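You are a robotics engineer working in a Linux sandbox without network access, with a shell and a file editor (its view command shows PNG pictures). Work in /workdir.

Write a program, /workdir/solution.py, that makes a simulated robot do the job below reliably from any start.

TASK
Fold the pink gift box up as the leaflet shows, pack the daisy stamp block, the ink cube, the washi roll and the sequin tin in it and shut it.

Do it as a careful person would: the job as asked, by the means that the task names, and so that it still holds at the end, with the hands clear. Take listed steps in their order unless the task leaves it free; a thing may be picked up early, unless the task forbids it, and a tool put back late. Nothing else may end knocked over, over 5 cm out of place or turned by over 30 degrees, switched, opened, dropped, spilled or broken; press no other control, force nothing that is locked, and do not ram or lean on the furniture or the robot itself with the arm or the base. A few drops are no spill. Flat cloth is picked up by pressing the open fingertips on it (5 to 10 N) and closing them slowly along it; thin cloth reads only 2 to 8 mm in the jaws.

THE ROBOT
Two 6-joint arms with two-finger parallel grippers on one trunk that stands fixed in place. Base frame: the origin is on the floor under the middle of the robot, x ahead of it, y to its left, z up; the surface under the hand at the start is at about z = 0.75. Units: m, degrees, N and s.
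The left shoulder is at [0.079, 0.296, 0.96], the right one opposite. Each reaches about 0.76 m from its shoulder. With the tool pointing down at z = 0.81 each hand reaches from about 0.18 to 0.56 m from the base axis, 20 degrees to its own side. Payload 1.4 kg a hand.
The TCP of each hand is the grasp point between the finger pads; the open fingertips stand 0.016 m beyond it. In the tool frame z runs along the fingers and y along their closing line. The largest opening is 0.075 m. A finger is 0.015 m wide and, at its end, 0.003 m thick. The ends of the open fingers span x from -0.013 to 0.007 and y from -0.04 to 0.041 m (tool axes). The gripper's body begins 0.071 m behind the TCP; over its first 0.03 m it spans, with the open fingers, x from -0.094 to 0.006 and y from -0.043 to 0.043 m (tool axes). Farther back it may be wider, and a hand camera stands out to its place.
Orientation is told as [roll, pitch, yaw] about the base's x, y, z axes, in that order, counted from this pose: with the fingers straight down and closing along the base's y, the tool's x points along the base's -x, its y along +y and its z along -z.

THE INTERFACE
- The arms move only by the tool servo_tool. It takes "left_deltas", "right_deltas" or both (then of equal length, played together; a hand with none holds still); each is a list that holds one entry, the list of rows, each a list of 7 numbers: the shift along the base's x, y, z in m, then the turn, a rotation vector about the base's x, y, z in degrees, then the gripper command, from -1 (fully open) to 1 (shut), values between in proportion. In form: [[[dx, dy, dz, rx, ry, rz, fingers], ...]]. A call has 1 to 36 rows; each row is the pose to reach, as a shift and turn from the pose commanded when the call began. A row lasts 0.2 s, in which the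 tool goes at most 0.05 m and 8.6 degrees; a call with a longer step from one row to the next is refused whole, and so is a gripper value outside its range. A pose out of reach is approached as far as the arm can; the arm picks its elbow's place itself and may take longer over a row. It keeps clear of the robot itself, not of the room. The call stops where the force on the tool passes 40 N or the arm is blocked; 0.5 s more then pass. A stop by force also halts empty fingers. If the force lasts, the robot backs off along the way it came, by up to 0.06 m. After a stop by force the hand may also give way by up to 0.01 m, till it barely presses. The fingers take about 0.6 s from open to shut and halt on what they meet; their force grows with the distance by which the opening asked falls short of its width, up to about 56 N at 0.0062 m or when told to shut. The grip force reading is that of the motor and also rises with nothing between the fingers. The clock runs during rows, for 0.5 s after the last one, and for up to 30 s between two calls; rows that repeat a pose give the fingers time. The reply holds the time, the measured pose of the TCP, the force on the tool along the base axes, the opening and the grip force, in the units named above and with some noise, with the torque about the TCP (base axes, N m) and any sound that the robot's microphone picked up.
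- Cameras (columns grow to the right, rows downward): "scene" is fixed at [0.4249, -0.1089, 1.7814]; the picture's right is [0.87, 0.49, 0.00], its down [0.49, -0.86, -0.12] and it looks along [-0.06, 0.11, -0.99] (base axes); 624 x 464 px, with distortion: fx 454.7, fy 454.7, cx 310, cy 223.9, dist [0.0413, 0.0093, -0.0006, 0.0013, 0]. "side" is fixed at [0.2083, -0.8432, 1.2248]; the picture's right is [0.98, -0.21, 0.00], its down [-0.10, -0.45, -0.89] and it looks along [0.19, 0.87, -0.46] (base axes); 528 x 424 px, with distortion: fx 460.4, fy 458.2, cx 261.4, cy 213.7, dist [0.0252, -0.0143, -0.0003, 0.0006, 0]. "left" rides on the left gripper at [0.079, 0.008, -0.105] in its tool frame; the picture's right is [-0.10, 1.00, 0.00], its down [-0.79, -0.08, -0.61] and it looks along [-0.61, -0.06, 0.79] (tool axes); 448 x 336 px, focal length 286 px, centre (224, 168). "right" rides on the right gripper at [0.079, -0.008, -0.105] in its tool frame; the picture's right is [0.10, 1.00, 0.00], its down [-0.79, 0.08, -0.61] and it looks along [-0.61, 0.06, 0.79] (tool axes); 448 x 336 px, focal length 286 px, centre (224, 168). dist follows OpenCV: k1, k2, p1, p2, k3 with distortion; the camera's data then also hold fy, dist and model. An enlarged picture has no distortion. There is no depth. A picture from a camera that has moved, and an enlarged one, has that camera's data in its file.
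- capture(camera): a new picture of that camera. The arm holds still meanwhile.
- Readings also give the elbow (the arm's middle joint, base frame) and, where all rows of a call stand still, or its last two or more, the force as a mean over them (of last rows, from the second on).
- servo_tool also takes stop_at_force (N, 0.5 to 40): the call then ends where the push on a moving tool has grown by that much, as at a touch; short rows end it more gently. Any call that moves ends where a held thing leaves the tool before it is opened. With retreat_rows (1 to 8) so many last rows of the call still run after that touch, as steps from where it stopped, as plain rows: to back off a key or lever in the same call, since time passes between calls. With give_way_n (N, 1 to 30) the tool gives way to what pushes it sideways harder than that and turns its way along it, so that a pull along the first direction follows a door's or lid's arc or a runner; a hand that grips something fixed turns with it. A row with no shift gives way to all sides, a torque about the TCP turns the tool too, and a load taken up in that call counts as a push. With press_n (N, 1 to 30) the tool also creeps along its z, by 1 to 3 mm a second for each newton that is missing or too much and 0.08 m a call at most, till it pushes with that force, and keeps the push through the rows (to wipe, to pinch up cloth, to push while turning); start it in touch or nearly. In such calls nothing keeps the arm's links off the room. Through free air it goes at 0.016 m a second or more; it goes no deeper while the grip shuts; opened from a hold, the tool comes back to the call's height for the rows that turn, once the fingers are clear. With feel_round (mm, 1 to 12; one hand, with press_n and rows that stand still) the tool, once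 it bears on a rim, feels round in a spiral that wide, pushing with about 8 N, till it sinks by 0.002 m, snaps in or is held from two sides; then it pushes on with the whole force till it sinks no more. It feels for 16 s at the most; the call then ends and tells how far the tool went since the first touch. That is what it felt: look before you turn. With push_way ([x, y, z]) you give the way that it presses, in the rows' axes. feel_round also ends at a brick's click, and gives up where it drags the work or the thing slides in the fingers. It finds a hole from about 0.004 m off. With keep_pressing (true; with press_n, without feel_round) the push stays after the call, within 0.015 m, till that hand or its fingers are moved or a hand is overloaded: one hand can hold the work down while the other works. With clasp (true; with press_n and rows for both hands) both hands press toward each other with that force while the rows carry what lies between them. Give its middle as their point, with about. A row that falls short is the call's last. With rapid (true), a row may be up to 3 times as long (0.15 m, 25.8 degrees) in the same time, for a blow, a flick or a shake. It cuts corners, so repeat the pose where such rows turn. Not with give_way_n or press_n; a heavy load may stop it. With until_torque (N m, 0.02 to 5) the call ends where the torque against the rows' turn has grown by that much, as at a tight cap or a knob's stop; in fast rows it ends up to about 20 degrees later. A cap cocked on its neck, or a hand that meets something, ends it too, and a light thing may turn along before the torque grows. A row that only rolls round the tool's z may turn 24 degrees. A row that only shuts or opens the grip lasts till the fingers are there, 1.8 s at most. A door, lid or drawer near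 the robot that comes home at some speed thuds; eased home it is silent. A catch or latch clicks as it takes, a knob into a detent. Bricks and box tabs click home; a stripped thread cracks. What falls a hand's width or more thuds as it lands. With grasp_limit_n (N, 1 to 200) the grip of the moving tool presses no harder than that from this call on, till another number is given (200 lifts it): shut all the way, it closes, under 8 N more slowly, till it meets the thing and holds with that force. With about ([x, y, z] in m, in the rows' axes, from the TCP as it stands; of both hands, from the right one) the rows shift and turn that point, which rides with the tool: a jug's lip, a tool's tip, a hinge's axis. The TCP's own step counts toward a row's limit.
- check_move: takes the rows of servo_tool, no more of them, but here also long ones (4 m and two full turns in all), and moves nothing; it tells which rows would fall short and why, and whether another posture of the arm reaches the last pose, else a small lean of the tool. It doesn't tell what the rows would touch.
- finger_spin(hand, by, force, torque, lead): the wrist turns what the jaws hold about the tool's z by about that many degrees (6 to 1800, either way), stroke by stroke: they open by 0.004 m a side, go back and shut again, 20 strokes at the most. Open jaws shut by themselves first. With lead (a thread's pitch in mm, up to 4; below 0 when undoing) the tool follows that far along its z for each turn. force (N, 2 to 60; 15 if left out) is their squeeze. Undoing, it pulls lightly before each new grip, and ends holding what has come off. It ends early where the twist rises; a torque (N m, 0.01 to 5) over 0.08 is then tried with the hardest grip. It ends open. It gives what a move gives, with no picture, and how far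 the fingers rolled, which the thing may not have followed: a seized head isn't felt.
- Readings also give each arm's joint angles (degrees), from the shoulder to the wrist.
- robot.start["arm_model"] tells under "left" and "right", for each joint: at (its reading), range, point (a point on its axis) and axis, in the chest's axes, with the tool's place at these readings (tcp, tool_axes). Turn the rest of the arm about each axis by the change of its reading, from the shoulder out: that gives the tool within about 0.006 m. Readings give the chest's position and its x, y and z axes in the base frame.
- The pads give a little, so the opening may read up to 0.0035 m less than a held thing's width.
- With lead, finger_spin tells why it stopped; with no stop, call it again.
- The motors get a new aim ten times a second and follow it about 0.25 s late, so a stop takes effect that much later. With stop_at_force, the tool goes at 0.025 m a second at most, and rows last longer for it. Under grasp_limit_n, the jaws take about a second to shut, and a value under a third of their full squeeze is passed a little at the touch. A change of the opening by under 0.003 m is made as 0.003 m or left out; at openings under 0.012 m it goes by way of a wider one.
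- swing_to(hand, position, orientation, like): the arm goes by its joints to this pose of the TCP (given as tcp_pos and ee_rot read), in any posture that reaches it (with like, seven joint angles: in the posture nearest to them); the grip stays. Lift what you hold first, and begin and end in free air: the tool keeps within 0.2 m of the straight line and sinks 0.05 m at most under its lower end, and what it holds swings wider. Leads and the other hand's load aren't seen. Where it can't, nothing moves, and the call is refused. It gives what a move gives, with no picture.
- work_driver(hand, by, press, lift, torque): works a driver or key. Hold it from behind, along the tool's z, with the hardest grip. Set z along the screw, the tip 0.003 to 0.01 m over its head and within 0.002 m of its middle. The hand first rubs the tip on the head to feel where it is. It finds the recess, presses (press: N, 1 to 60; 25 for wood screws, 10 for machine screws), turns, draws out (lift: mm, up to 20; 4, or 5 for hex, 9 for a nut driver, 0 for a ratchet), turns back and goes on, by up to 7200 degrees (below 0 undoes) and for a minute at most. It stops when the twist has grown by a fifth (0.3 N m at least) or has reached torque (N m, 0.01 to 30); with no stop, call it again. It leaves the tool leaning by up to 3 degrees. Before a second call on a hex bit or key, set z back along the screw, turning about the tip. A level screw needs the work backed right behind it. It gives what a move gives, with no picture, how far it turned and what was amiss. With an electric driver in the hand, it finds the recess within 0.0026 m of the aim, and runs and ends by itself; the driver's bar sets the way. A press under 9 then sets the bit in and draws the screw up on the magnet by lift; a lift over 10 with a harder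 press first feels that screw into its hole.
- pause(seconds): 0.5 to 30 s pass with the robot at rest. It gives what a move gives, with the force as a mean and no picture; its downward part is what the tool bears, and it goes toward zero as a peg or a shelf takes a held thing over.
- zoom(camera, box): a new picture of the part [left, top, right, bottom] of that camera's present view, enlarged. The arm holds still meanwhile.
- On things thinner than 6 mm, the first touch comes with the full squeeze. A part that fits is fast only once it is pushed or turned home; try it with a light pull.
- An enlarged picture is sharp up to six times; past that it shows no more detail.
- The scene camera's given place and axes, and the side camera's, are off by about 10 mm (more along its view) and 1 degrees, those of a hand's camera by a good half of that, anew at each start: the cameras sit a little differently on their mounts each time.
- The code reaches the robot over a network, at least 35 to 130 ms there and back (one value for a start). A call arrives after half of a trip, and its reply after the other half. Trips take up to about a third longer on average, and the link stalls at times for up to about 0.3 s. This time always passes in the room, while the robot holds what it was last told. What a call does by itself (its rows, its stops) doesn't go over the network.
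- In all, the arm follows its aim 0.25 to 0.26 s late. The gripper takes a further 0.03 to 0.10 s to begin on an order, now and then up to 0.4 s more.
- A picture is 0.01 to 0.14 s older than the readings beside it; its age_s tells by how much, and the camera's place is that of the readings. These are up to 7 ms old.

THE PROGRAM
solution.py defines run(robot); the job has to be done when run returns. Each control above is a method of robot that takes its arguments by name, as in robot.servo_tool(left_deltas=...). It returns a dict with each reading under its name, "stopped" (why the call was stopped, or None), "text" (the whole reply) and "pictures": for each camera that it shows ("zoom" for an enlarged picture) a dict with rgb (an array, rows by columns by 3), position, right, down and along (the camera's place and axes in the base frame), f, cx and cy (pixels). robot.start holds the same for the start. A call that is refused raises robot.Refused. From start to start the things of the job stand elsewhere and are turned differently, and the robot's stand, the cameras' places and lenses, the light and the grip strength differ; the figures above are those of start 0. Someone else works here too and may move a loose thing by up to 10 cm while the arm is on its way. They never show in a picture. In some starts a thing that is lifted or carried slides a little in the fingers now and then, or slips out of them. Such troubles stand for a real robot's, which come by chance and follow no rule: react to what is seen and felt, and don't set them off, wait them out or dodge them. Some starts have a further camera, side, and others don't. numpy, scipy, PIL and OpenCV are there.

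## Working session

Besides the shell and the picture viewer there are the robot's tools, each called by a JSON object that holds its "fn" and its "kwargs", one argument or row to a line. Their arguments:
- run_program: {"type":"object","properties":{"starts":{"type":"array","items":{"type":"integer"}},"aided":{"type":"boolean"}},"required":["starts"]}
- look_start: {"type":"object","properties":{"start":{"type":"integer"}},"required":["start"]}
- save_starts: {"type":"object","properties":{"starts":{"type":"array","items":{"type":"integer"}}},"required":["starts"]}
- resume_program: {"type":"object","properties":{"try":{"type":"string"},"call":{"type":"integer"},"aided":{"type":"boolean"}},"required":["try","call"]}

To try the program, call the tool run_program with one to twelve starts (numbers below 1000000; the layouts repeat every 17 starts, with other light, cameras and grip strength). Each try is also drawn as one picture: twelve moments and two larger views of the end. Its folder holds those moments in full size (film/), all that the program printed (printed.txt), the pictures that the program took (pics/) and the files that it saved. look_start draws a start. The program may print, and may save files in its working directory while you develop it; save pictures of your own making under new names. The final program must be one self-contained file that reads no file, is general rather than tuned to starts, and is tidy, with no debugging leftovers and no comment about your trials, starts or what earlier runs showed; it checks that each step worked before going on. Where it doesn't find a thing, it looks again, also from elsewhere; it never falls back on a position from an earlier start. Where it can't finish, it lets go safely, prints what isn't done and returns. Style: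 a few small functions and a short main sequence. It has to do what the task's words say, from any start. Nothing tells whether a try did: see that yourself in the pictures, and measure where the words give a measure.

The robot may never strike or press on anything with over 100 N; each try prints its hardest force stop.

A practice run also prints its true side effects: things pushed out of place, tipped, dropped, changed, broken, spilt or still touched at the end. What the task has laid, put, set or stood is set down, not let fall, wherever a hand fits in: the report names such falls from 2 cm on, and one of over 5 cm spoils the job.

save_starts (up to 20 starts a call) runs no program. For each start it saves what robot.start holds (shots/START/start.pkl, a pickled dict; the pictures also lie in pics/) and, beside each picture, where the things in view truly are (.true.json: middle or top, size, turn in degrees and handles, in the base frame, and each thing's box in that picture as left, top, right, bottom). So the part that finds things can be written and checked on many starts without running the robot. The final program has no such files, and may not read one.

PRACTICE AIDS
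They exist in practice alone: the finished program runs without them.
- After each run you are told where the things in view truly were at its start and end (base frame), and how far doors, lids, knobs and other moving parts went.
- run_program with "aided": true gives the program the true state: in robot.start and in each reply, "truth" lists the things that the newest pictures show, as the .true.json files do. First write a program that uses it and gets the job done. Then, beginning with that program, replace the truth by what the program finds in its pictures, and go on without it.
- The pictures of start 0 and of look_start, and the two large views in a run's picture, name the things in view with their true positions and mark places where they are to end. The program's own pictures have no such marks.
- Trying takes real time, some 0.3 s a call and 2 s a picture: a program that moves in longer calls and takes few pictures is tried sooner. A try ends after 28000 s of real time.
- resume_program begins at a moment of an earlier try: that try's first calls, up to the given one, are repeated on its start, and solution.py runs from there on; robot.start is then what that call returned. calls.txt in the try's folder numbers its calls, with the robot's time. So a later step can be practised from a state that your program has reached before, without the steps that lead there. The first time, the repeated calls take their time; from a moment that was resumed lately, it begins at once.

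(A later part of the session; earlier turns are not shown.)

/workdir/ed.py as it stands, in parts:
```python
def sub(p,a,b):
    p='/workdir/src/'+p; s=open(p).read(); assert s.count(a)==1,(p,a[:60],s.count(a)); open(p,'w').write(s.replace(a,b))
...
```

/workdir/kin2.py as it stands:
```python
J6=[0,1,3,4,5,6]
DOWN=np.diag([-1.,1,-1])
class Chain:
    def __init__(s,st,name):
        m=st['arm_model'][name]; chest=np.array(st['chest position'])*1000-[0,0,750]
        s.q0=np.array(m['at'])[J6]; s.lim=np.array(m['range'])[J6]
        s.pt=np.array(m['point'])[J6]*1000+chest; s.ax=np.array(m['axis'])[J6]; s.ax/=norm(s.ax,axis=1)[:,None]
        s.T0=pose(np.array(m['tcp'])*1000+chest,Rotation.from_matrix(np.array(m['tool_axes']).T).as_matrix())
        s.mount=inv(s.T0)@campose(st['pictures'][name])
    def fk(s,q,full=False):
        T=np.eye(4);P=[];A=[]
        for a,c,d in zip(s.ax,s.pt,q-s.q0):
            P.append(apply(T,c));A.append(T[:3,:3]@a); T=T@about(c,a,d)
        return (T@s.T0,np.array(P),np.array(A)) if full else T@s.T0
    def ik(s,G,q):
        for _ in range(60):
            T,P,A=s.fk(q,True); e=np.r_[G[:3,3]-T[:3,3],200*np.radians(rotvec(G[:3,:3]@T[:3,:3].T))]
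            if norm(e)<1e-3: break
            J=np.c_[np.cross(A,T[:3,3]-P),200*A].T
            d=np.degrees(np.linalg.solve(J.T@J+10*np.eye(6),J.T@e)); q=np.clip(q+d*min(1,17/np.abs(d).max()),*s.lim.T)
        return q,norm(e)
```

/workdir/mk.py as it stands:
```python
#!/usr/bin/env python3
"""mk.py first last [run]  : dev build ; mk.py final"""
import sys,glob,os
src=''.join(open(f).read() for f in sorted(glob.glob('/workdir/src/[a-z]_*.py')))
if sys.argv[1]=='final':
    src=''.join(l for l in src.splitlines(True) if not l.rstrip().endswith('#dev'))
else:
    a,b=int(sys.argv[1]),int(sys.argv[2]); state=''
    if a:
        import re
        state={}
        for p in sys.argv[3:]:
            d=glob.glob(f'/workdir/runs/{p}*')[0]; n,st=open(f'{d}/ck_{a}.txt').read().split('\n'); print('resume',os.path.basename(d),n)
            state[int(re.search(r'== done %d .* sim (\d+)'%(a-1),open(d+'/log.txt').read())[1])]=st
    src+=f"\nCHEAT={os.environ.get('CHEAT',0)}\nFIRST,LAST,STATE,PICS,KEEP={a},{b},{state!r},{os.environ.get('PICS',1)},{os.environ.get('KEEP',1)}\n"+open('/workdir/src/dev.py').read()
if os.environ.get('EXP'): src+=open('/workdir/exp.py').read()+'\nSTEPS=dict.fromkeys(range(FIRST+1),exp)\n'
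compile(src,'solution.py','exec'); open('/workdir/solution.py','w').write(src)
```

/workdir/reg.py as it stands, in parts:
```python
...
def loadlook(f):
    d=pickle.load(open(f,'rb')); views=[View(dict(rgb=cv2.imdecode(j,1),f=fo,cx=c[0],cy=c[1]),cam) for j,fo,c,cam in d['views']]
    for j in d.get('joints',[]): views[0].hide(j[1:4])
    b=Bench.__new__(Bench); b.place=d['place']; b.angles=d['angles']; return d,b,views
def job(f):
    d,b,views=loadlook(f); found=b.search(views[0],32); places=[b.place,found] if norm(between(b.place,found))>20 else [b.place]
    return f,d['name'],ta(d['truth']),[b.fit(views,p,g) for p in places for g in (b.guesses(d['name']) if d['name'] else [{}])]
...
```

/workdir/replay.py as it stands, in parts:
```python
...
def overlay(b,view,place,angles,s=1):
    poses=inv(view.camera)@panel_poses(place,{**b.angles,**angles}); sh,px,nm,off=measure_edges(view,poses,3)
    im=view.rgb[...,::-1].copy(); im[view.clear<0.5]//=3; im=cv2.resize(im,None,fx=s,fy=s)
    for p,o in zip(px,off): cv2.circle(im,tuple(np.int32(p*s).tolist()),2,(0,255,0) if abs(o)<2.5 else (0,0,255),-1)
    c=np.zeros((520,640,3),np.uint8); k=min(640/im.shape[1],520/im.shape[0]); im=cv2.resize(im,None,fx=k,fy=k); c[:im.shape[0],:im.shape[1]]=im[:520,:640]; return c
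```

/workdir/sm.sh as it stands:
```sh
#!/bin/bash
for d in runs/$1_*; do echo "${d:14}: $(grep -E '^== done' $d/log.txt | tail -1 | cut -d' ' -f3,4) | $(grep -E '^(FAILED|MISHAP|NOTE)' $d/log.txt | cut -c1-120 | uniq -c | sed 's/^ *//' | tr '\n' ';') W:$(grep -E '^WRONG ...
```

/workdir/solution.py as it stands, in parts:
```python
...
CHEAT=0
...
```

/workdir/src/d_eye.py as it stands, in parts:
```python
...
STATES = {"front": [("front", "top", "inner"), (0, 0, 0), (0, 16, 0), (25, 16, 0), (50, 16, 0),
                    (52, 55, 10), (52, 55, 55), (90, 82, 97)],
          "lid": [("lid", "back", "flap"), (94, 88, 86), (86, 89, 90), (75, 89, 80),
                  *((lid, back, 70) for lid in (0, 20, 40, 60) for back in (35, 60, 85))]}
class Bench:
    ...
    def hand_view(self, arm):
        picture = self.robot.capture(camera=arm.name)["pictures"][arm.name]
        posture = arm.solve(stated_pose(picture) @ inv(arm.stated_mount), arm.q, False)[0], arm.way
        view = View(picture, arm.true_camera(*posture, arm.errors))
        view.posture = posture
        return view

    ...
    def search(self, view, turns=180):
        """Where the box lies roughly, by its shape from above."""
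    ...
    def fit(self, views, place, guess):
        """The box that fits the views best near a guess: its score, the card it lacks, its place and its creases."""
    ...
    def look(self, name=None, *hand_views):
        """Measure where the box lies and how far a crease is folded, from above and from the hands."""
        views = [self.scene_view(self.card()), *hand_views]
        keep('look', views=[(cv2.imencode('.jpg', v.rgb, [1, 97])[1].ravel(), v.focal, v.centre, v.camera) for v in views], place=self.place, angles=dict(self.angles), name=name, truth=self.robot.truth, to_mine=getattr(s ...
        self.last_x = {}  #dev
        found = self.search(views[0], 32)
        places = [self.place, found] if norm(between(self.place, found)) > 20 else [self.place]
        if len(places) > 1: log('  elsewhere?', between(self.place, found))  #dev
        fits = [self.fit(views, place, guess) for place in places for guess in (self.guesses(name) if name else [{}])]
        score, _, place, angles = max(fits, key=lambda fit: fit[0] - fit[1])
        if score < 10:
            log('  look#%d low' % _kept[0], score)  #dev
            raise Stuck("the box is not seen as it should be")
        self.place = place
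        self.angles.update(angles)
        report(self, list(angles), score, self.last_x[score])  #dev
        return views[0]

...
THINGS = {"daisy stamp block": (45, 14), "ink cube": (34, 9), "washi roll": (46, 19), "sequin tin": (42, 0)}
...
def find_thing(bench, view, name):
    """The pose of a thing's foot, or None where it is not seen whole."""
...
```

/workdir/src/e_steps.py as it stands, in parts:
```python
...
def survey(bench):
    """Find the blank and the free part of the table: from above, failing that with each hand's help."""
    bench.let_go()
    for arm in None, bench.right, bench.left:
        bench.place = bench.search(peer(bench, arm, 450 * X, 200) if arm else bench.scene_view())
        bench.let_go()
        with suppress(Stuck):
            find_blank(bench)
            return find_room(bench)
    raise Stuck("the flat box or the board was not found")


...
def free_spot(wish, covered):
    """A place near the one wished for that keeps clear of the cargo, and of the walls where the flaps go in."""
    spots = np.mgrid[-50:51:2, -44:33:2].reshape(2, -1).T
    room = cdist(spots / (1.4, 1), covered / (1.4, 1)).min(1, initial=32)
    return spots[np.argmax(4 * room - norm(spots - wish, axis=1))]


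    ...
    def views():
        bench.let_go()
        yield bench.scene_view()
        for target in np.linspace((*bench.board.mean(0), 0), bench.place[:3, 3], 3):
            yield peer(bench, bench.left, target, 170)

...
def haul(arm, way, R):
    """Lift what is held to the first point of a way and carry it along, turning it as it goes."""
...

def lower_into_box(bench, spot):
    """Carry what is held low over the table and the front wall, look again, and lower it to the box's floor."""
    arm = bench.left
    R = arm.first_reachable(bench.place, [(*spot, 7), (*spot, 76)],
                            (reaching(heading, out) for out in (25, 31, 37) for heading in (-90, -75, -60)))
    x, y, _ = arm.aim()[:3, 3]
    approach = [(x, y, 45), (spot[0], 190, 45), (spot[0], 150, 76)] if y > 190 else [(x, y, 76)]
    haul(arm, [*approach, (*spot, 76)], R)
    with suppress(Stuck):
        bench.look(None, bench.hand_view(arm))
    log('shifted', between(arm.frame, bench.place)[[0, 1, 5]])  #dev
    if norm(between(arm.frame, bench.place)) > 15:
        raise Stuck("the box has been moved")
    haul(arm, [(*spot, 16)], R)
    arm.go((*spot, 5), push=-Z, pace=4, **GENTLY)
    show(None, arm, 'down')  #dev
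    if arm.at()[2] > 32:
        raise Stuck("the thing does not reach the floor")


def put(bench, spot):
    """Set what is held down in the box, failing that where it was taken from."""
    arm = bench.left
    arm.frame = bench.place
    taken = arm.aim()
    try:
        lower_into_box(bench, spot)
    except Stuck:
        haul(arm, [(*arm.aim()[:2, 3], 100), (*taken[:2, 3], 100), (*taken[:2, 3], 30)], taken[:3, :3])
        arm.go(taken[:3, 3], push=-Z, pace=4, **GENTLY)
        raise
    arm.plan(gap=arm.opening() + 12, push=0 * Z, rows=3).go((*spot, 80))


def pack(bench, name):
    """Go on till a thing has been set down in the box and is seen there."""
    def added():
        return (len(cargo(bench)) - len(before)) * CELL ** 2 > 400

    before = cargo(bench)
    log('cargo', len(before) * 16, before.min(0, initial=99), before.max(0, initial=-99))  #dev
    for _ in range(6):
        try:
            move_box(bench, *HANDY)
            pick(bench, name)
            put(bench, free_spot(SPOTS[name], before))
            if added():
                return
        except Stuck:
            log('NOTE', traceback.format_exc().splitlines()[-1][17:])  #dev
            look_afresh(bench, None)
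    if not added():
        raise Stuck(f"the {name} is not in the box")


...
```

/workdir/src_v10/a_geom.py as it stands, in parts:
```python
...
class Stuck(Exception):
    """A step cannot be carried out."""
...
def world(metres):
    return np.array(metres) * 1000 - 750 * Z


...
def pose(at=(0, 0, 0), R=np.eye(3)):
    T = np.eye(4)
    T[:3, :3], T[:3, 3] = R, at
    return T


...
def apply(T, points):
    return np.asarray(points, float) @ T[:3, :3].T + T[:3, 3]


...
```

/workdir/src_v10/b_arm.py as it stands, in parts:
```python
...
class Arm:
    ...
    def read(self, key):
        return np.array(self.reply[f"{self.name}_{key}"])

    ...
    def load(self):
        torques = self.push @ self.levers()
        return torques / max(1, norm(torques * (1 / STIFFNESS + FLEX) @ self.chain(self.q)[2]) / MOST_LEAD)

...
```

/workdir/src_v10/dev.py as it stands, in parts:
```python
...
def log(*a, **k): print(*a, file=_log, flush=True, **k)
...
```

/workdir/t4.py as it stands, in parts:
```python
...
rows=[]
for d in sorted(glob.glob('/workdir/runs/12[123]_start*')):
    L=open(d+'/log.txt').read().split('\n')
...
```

```bash
cd /workdir && ./sm.sh 128; sed -n '/== done 5/,/== done 6/p' runs/128_start112/log.txt | cut -c1-150 | grep -v "^way[01]"; grep -h "^shifted" runs/128_start*/log.txt | tr '\n' ' ' | sed 's/shifted//g; s/  */ /g'; sed -i 's/12\[123\]_start/128_start/' t4.py; python3 - < t4.py | head -10
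```

```text
112: 7 shut_lid | 1 MISHAP the far side would not stand up |  the right arm was held up ['lay_over', 'play']; W:far wing,far wing,far wing,
113: 7 shut_lid |  W:near front ear,top,
116: 7 shut_lid |  W:near front ear,
118: 7 shut_lid | 1 NOTE  the washi roll is not held well; W:back,
119: 7 shut_lid | 1 MISHAP the far wing would not stand up |  the right arm was held up ['stroke', 'step_off', 'go', 'play']; W:
120: 7 shut_lid |  W:near front ear,
121: 7 shut_lid | 1 MISHAP the near side would not stand up |  the right arm was held up ['stroke', 'play']; W:
122: 7 shut_lid |  W:top,
95: 7 shut_lid |  W:
== done 5 raise_back call 698 sim 1595 real 1430
  look#43 [ 396. -154.] -0.3 sc 79 off [ 0 -2  0  0  0]  #cam 
cargo 0 [99 99] [-99 -99]
goal 395 -150 0
daisy stamp block [363.7 170.   11. ] [364.7 167.2   9. ] [(array([363.3, 171.9,  18.5]), 0)]
early 7.2
took l [362 177  17] e [ 1 -2 -1] F [0 0 2] Ty0.0 o45/13 box [ 0 -2  0  0  0] flap:68 lid:-0
way2 l [-37 150  75] e [ 1  0 -1] F [-1  2  0] Ty-0.0 o45/13 box [ 0 -2  0  0  0] 
way3 l [-37 -38  73] e [ 1  0 -3] F [-3  2 -2] Ty-0.0 o45/13 box [ 0 -2  0  0  0] back:33
  elsewhere? [  3.9 -22.2   0.    0.    0.   -0. ]
  look#44 [ 395. -154.] -0.3 sc 103 off [ 1 -1  0  0  0]  #cam 
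shifted [-1.2 -0.2 -0. ]
down l [-40 -36   5] e [-2  2  0] F [2 0 9] Ty0.2 o45/13 box [ 1 -1  0  0  0] 
  look#45 [ 395. -154.] -0.2 sc 89 off [ 0 -2  0  0  0]  #cam 
  look#46 [ 395. -154.] -0.2 sc 90 off [ 0 -2  0  0  0]  #cam 
cargo 1856 [-56 -28] [-12  12]
goal 395 -150 0
ink cube [344.1 247.3  11. ] [352.  250.4   9. ] [(array([344.1, 250.1,  18.5]), 0)]
early 6.0
took l [344 250  18] e [3 1 1] F [-1  0  4] Ty0.1 o34/15 box [ 0 -2  0  0  0] 
way2 l [ 46 149  78] e [ 4 -1  2] F [-1  1  0] Ty0.0 o34/15 box [ 0 -2  0  0  0] 
way3 l [ 43 -34  74] e [ 1  0 -2] F [-3  3  0] Ty0.0 o34/14 box [ 0 -2  0  0  0] 
  elsewhere? [  8.8 -25.9   0.    0.    0.   -0. ]
  look#47 [ 395. -156.] -0.1 sc 118 off [ 0 -1  0  0  0]  #cam 
shifted [-0.6 -1.6  0.1]
down l [ 41 -33   8] e [-1  1  3] F [1 0 6] Ty0.1 o34/16 box [ 0 -1  0  0  0] 
  look#48 [ 395. -155.] -0.2 sc 90 off [ 0 -2  0  0  0]  #cam 
  look#49 [ 394. -155.] -0.2 sc 89 off [ 0 -2  0  0  0]  #cam 
cargo 2816 [-56 -44] [60 12]
goal 395 -150 0
washi roll [450.8 192.9  11. ] [455.2 190.2   9. ] [(array([450.5, 194. ,  18.5]), 0)]
early 3.1
took l [452 193  15] e [2 0 1] F [0 1 5] Ty0.1 o45/14 box [ 0 -2  0  0  0] 
way2 l [ 23 150  76] e [3 0 0] F [-2  2  0] Ty0.0 o45/13 box [ 0 -2  0  0  0] 
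way3 l [21 33 75] e [ 1  1 -1] F [-3  3  0] Ty-0.0 o45/13 box [ 0 -2  0  0  0] 
  elsewhere? [  5.5 -25.    0.    0.    0.   -0. ]
  look#50 [ 394. -155.] -0.2 sc 87 off [ 0 -2  0  0  0]  #cam 
shifted [-0.9 -0.1  0. ]
down l [18 35  6] e [-2  3  1] F [0 1 6] Ty0.1 o45/14 box [ 0 -2  0  0  0] 
  look#51 [ 394. -155.] -0.1 sc 90 off [ 0 -2  0  0  0]  #cam 
  look#52 [ 394. -155.] -0.2 sc 89 off [ 0 -2  0  0  0]  #cam 
cargo 4368 [-56 -44] [60 64]
goal 395 -150 0
sequin tin [432.1 270.2  11. ] [437.8 270.2   9. ] [(array([431.3, 271.2,  17.5]), 0)]
early 4.7
took l [433 273  16] e [3 0 0] F [1 0 4] Ty0.1 o46/10 box [ 0 -2  0  0  0] 
way2 l [ 51 150  75] e [ 3  0 -1] F [-2  1 -1] Ty-0.1 o46/10 box [ 0 -2  0  0  0] 
way3 l [50  6 74] e [ 2  0 -2] F [-3  3  0] Ty-0.1 o46/9 box [ 0 -2  0  0  0] 
  elsewhere? [  6.1 -24.7   0.    0.    0.   -0. ]
  look#53 [ 393. -157.] -0.1 sc 109 off [ 1 -1  0  0  0]  #cam 
shifted [-0.7 -1.3  0. ]
down l [50  5 13] e [ 2 -1  8] F [-2  2  5] Ty0.0 o46/9 box [ 1 -1  0  0  0] 
  look#54 [ 394. -155.] -0.1 sc 89 off [ 0 -2  0  0  0]  #cam 
== done 6 pack_things call 772 sim 1736 real 1540
 [-1.2 -0.2 -0. ] [-0.6 -1.6 0.1] [-0.9 -0.1 0. ] [-0.7 -1.3 0. ] [-0.1 -0.7 0. ] [-0.4 -1.3 0.1] [-0.3 -0.1 0. ] [-0.2 -1.2 0.1] [-0.3 -0.4 0. ] [ 0.2 -0.2 -0. ] [-0.2 -0.6 0. ] [ 0.1 -0.5 0. ] [-0.2 -0.8 -0. ] [-0.3 -0.5 -0. ] [-0.1 -0.3 -0. ] [-0. -0.3 -0. ] [ 0.3 -0.9 -0.1] [-0. -0.2 -0. ] [ 0.1 -0.3 0. ] [-0.2 -0.4 0. ] [-0.5 -0.4 0. ] [-0.1 -0.4 -0. ] [-0.4 -0.2 0. ] [-0.1 -0.2 -0. ] [-0. -0.4 -0. ] [-0.1 -0.5 0. ] [-0. -0.5 0. ] [-0.1 -0.4 0. ] [ 0.5 -0.2 -0.1] [0.3 0.9 0. ] [ 0.3 -0.5 -0.1] [ 0.5 -0.3 -0.1] [-0.4 -1. -0.1] [-0.4 -0.3 0. ] [-0.6 -0.5 -0. ] [-0.5 -0.2 -0. ] 112 dai y 30 h  3 s  1 z-1 d 5 | ink y  8 h  8 s  0 z 1 d 8 | was y  9 h  6 s  1 z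 1 d 6 | seq y 10 h  7 s  1 z 0 d13
113 dai y  2 h  1 s  4 z 0 d 8 | ink y  3 h  4 s  2 z 0 d 9 | was y  7 h  2 s  3 z-1 d11 | seq y  5 h  4 s  3 z 1 d 7
116 dai y -2 h -9 s -2 z-2 d 8 | ink y  2 h -3 s -1 z-3 d 7 | was y  7 h -4 s -1 z-1 d 9 | seq y  9 h -0 s -0 z 0 d 6
118 dai y  2 h  5 s  3 z 0 d 6 | ink y  0 h 10 s  3 z 0 d 8 | was y  4 h  9 s  4 z 0 d 8 | seq y  2 h 12 s  4 z 0 d 7
119 dai y  3 h -5 s -4 z 0 d 4 | ink y  2 h -3 s -2 z 0 d 7 | was y  2 h -2 s -3 z 0 d11 | seq y  1 h -0 s -1 z 0 d 4
120 dai y  3 h  1 s -0 z 1 d 7 | ink y  4 h  3 s  1 z 0 d 8 | was y  7 h  4 s  0 z 1 d 7 | seq y  3 h  2 s  1 z 0 d 7
121 dai y  2 h -6 s -2 z-1 d 6 | ink y  4 h -4 s -2 z 1 d 8 | was y  4 h -5 s -3 z 0 d 6 | seq y  2 h -4 s -3 z 0 d 4
122 dai y -3 h-13 s  0 z-3 d11 | ink y  2 h -3 s  1 z-3 d 9 | was y-10 h-19 s  1 z-3 d14 | seq y -1 h-10 s  1 z-3 d10
95  dai y  3 h  2 s  1 z 1 d 5 | ink y  6 h  6 s  1 z 1 d 5 | was y  6 h  3 s  0 z 0 d 7 | seq y  6 h  6 s  2 z 1 d 5
[ 1.6  4.   0.2  0.4 -0.3  4.1  7.5] [1.7 5.7 6.4 2.  1.3 1.  2.4]
```

```bash
cd /workdir && cat > t9.py <<'E'
import pickle,cv2,numpy as np,glob,re,sys
rows=[]
for s in sys.argv[2:]:
    d=f'/workdir/runs/{sys.argv[1]}_start{s}'; L=open(d+'/log.txt').read().split('\n'); row=[]
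    for i,l in enumerate(L):
        if l.startswith('shifted'):
            k=int(re.search(r'look#(\d+)',L[i-1])[1]); v=pickle.load(open(f'{d}/look_{k:03d}.pkl','rb'))
            im=cv2.imdecode(v['views'][1][0],1)[...,::-1].copy()
            t=[t for t in v['truth'] if 0.79<t['centre'][2] and t['name'] in ('daisy stamp block','ink cube','washi roll','sequin tin')]
            cv2.putText(im,f"{s} z{t[0]['centre'][2]} tilt{t[0]['tilt']}" if t else s,(5,22),0,0.7,(0,255,255),2); row.append(im)
    rows.append(np.hstack(row[:4]))
cv2.imwrite('/workdir/v1.png',np.vstack(rows))
E
python3 - 128 112 122 119 < t9.py
```

```text
Traceback (most recent call last):
  File "<stdin>", line 9, in <module>
KeyError: 'centre'
```

View /workdir/v1.png

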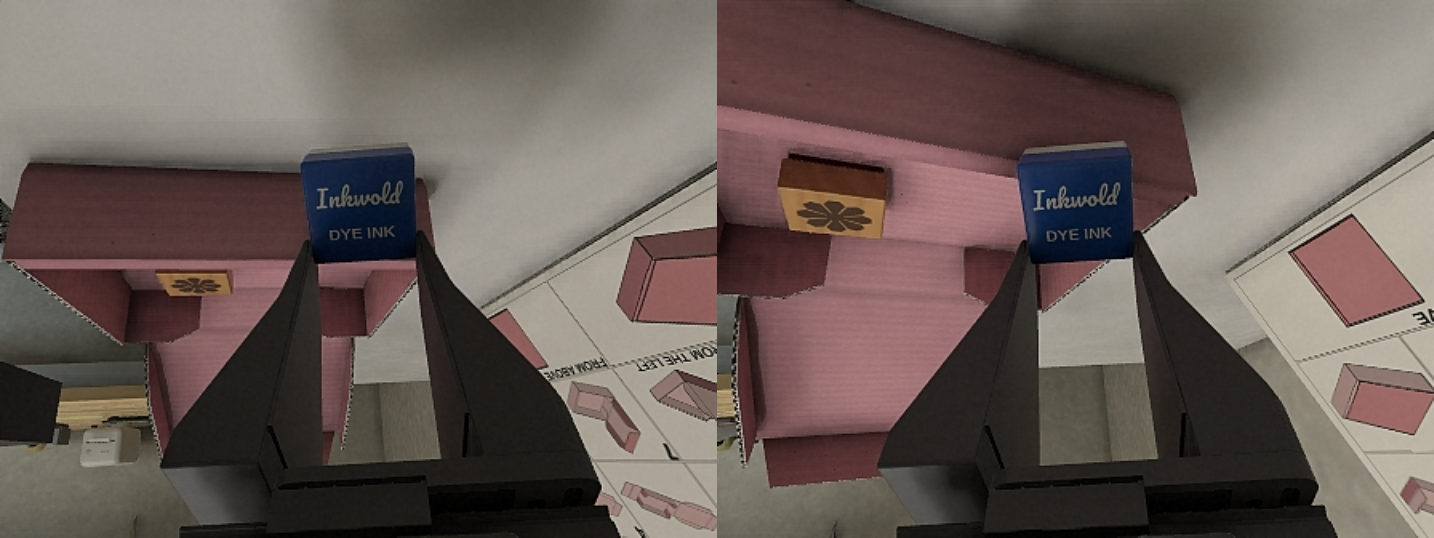

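```bash
cd /workdir && sed -i "s/if 0.79<t\['centre'\]\[2\] and t\['name'\] in ('daisy stamp block','ink cube','washi roll','sequin tin')/if t['name'] in ('daisy stamp block','ink cube','washi roll','sequin tin') and 0.79<t['centre'][2]/" t9.py && python3 - 128 112 122 119 < t9.py
```

```text
(no output)
```

View /workdir/v1.png

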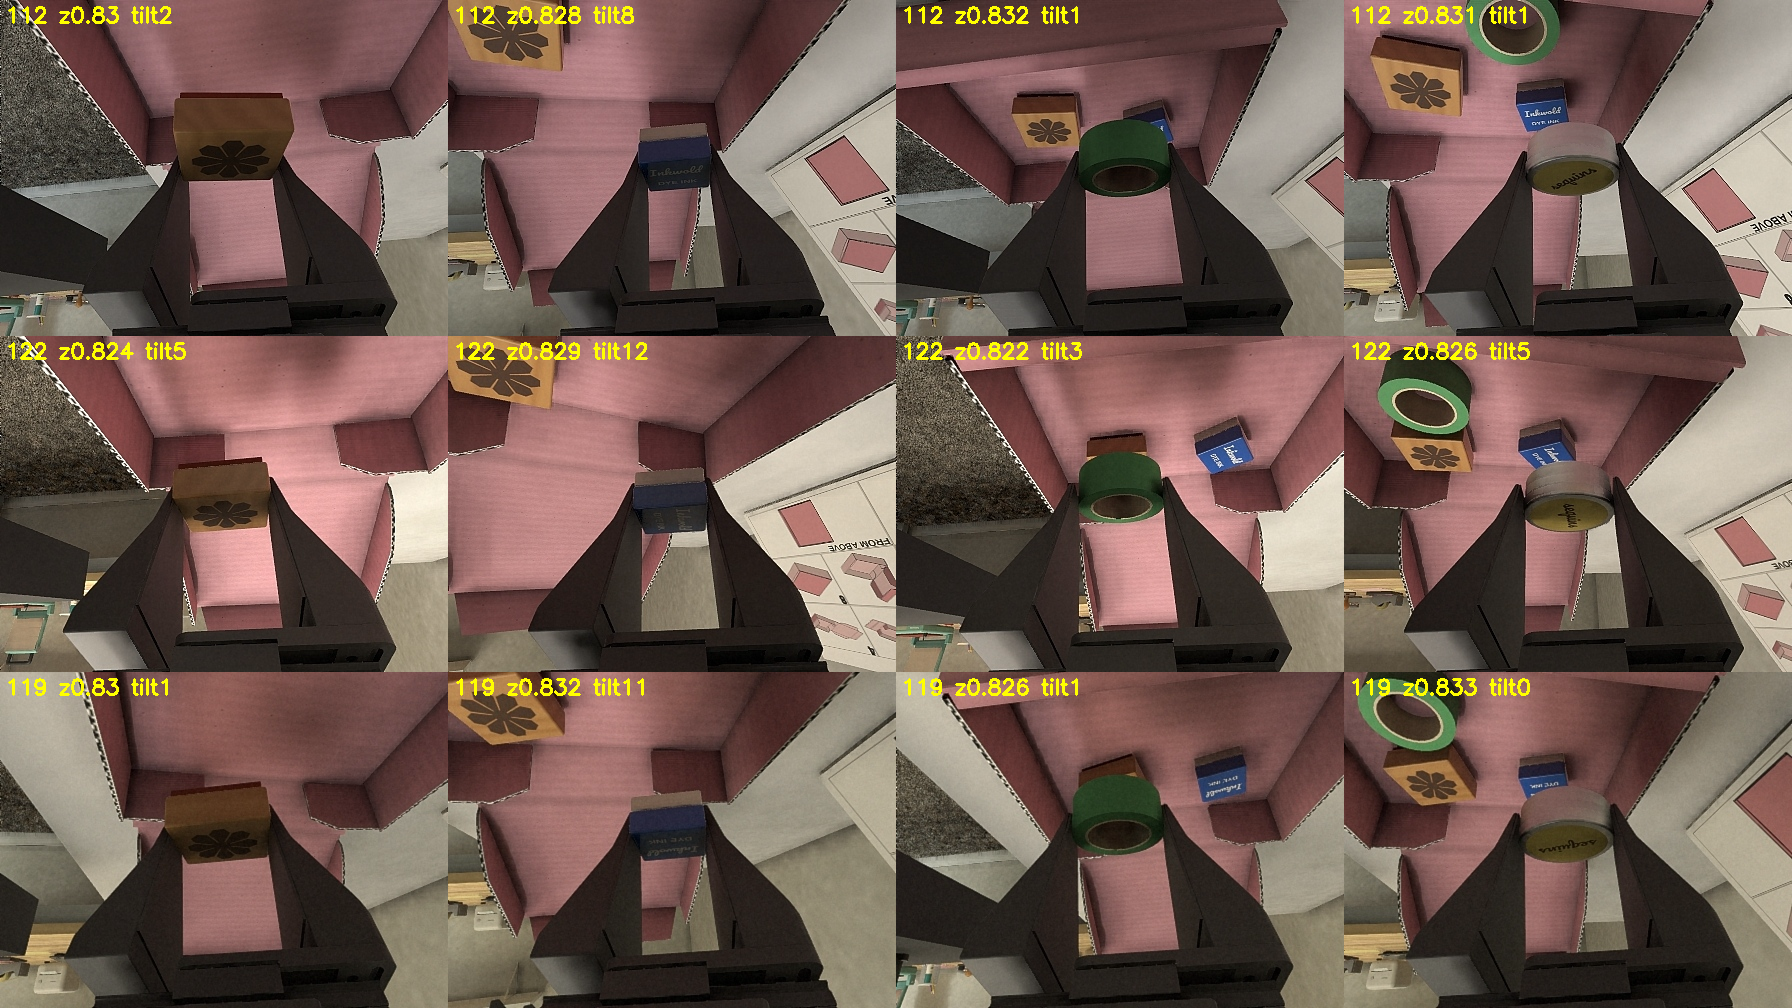

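```bash
cd /workdir && cat > t10.py <<'E'
exec(open('/workdir/reg.py').read())
for d in sorted(glob.glob('/workdir/runs/128_start*')):
    L=open(d+'/log.txt').read().split('\n'); out=[]
    for i,l in enumerate(L):
        n=next((n for n in THINGS if l.startswith(n)),None)
        if n: name=n
        if l.startswith('way'): w=[int(x) for x in re.findall(r'-?\d+',l[4:])[:6]]
        if l.startswith('shifted'):
            k=int(re.search(r'look#(\d+)',L[i-1])[1]); D,b,views=loadlook(f'{d}/look_{k:03d}.pkl'); b.board=np.array([[0,0],[1,0],[0,1]])
            v=views[1]; v.camera=pose(-(w[2]-6)*Z)@v.camera; T=find_thing(b,v,name)
            t=[t for t in D['truth'] if t['name']==name]; tr=apply(inv(b.place)@D['to_mine'],world(t[0]['centre']))[:2]-w[:2] if t else None
            out.append('%s true %s est %s'%(name[:3],tr is not None and tr.round().astype(int),T is not None and (apply(inv(b.place),T[:3,3])[:2]-w[:2]).round().astype(int)))
    print(d[-3:],' | '.join(out))
E
python3 - < t10.py
```

```text
112 dai true [ 4 28] est [ 2 24] | ink true [1 6] est False | was true [2 7] est [0 1] | seq true [-1  7] est [-1  2]
113 dai true [1 1] est [ 2 -3] | ink true [-2  6] est False | was true [-2  7] est [0 9] | seq true [-2  5] est [-1  2]
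116 dai true [-4  3] est False | ink true [-4  5] est [-1  4] | was true [-3 11] est [0 0] | seq true [-4 10] est [-1  3]
118 dai true [-1  1] est [-1 -1] | ink true [-1  3] est [-1 12] | was true [-2  4] est [0 1] | seq true [-2  4] est [0 0]
119 dai true [-3  5] est [0 2] | ink true [-3  3] est False | was true [-2  4] est [0 7] | seq true [-3  2] est [-1  0]
120 dai true [-1  5] est [-1  1] | ink true [-1  5] est False | was true [1 8] est [0 2] | seq true [-1  3] est [ 0 -3]
121 dai true [-2  2] est [-1 -3] | ink true [-3  3] est [-8 16] | was true [-1  4] est [-1 -2] | seq true [-2  1] est [0 0]
122 dai true [-2 -2] est [-2 -1] | ink true [-1  3] est False | was true [ 1 -8] est [2 7] | seq true [ 0 -2] est [ 0 -1]
t95 dai true [2 1] est [ 0 -4] | ink true [-2  9] est False | was true [1 7] est [-1  1] | seq true [0 7] est [-1  2]
```

```bash
cd /workdir && grep -B1 -h "^WRONG" runs/128_start*/log.txt | grep look | cut -c1-110; echo; ./sm.sh 123 | sed 's/.*W:/W:/' | tr '\n' ' '; python3 - <<'E'
exec(open('/workdir/ed.py').read())
sub('e_steps.py','def lower_into_box(bench, spot):','def lower_into_box(bench, name, spot):')
sub('e_steps.py','''    with suppress(Stuck):
        bench.look(None, bench.hand_view(arm))
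    log('shifted\'''','''    view = bench.hand_view(arm)
    with suppress(Stuck):
        bench.look(None, view)
    log('shifted\'''')
sub('e_steps.py','''    haul(arm, [(*spot, 16)], R)
''','''    spot = spot - slid(bench, view, name)
    haul(arm, [(*spot, 16)], R)
''')
sub('e_steps.py','''def lower_into_box(''','''def slid(bench, view, name):
    """How far the thing held is seen to sit off the fingertips, where that is plain."""
    at = bench.left.at()
    view.camera = pose((6 - at[2]) * Z) @ view.camera
    thing = find_thing(bench, view, name)
    off = 0 if thing is None else (apply(inv(bench.left.frame), thing[:3, 3]) - at)[:2]
    log('slid', off)  #dev
    return off * (15 < norm(off) < 35)


def lower_into_box(''')
sub('e_steps.py','def put(bench, spot):','def put(bench, name, spot):')
sub('e_steps.py','        lower_into_box(bench, spot)\n','''        lower_into_box(bench, name, spot)
        if CHEAT and name == list(THINGS)[int(bench.far) % 4] and not hasattr(bench, 'tested'): bench.tested = 1; raise Stuck('TEST put back')  #dev
''')
sub('e_steps.py','put(bench, free_spot(','put(bench, name, free_spot(')
E
grep -n "CHEAT" src/*.py | cut -c1-80; CHEAT=1 PICS=0 ./mk.py 0 7; python3 -c "
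from numpy.linalg import norm; print(norm(0))"
```

```text
  look#28 [ 394. -153.] 0.9 sc 63 off [ 0 -1  1  0  0] fw 35(0.1) #cam 
  look#30 [ 396. -153.] 1.1 sc 70 off [ 0 -2  1  0  0] fw 33(0.3) #cam 
  look#32 [ 396. -154.] 0.8 sc 90 off [ 1 -2  0  1  0] fw 17(5.0) #cam 
  look#23 [ 371. -232.] -10.8 sc 124 off [0 0 1 0 0] nfe 94(88.3) ns 86(?) #cam 
  look#26 [ 371. -239.] -10.9 sc 166 off [-1  0  0  0  0] front 86(?) top 89(79.5) inner 102(?) #cam 
  look#20 [ 382. -219.] -11.4 sc 87 off [-1  2  1  0  0] nfe 95(86.0) ns 87(?) #cam [ 0.7 -2.8 -0.6  0.9  0.2 
  look#52 [ 411. -144.] 1.3 sc 48 off [-1  1  0  0  0] lid 96(?) back 84(87.5) flap 86(?) #cam 
  look#20 [ 365. -218.] -10.7 sc 121 off [0 0 0 0 0] nfe 94(89.5) ns 85(?) #cam 
  look#21 [ 418. -231.] -10.5 sc 146 off [-1  0  0  0  0] front 88(?) top 49(80.1) inner 49(?) #cam 

W: W: W: W: W:near front ear, W:place,lid,back, W: W:far side,near front ear, W: W:back, W:top, W:near front ear,lid, src/e_steps.py:641:        if CHEAT and name == list(THINGS)[int(bench.far) % 4]
0.0
```

```bash
cd /workdir && cat > t11.py <<'E'
exec(open('/workdir/reg.py').read())
rows=[]
for f in ('112/look_028','112/look_030','112/look_032','122/look_021'):
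    f=f'/workdir/runs/128_start{f}.pkl'; _,n,t,fits=job(f)
    print(f[-16:],n,t.get(n),[([round(v) for v in x[3].values()],round(x[0]),int(x[1])) for x in fits])
    if '028' in f:
        d,b,views=loadlook(f); best=max(fits,key=lambda x:x[0]-x[1])
        for x in fits[0],best: rows.append(np.hstack([overlay(b,views[0],*x[2:]),overlay(b,views[1],*x[2:],1.4)]))
cv2.imwrite('v1.png',np.vstack(rows))
E
OMP_NUM_THREADS=1 python3 - < t11.py
```

```text
112/look_028.pkl far wing 0.1 [([-1], 65, 42), ([0], 70, 41), ([35], 61, 9), ([37], 63, 19), ([37], 61, 29), ([38], 62, 45), ([58], 54, 7), ([59], 53, 17), ([62], 51, 30), ([90], 23, 3)]
112/look_030.pkl far wing 0.3 [([0], 83, 38), ([0], 79, 37), ([33], 66, 19), ([34], 70, 28), ([35], 70, 25), ([36], 70, 41), ([58], 58, 7), ([62], 55, 22), ([64], 55, 33), ([90], 27, 2)]
112/look_032.pkl far wing 5.0 [([4], 78, 21), ([16], 87, 4), ([21], 94, 4), ([25], 91, 5), ([30], 70, 13), ([52], 56, 4), ([53], 56, 6), ([53], 58, 12), ([58], 53, 21), ([90], 28, 2)]
122/look_021.pkl front None [([0, 0, 0], 80, 545), ([0, 16, 0], 80, 541), ([25, 16, 0], 75, 451), ([60, 9, -6], 103, 71), ([59, 48, 4], 98, 29), ([88, 55, 54], 138, 0), ([87, 82, 97], 143, 0)]
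```

View /workdir/v1.png

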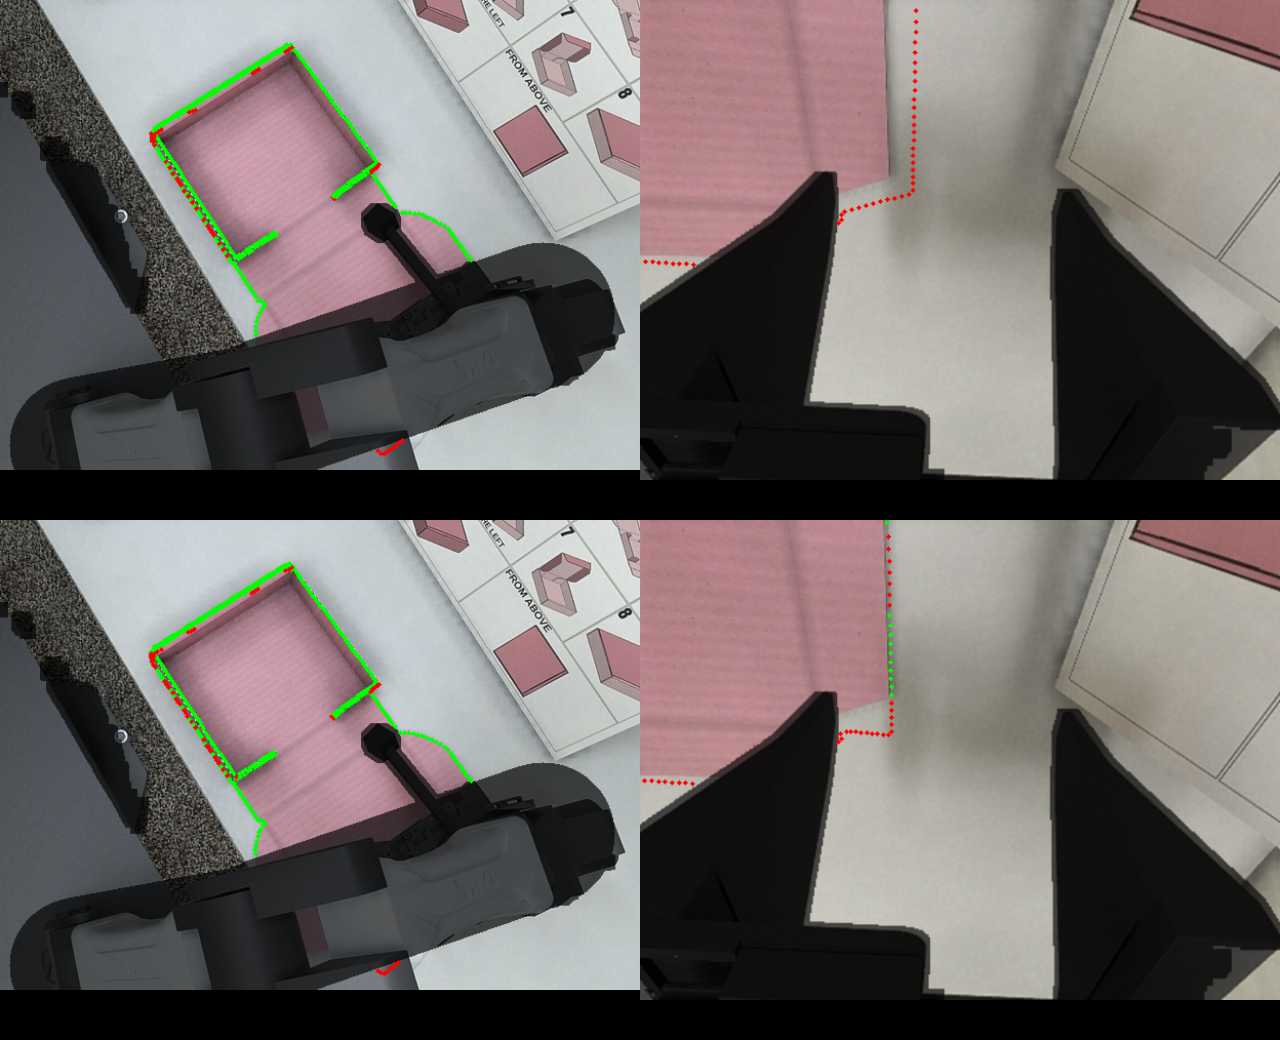

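```bash
cd /workdir && python3 - <<'E'
exec(open('/workdir/ed.py').read())
sub('d_eye.py','''        score, _, place, angles = max(fits, key=lambda fit: fit[0] - fit[1])''','''        far_apart = name in STATES  # only then is missing card more than a view's own error
        score, _, place, angles = max(fits, key=lambda fit: fit[0] - far_apart * fit[1])''')
E
CHEAT=1 PICS=0 ./mk.py 0 7; grep -c "CHEAT=1" solution.py
```

```text
1
```

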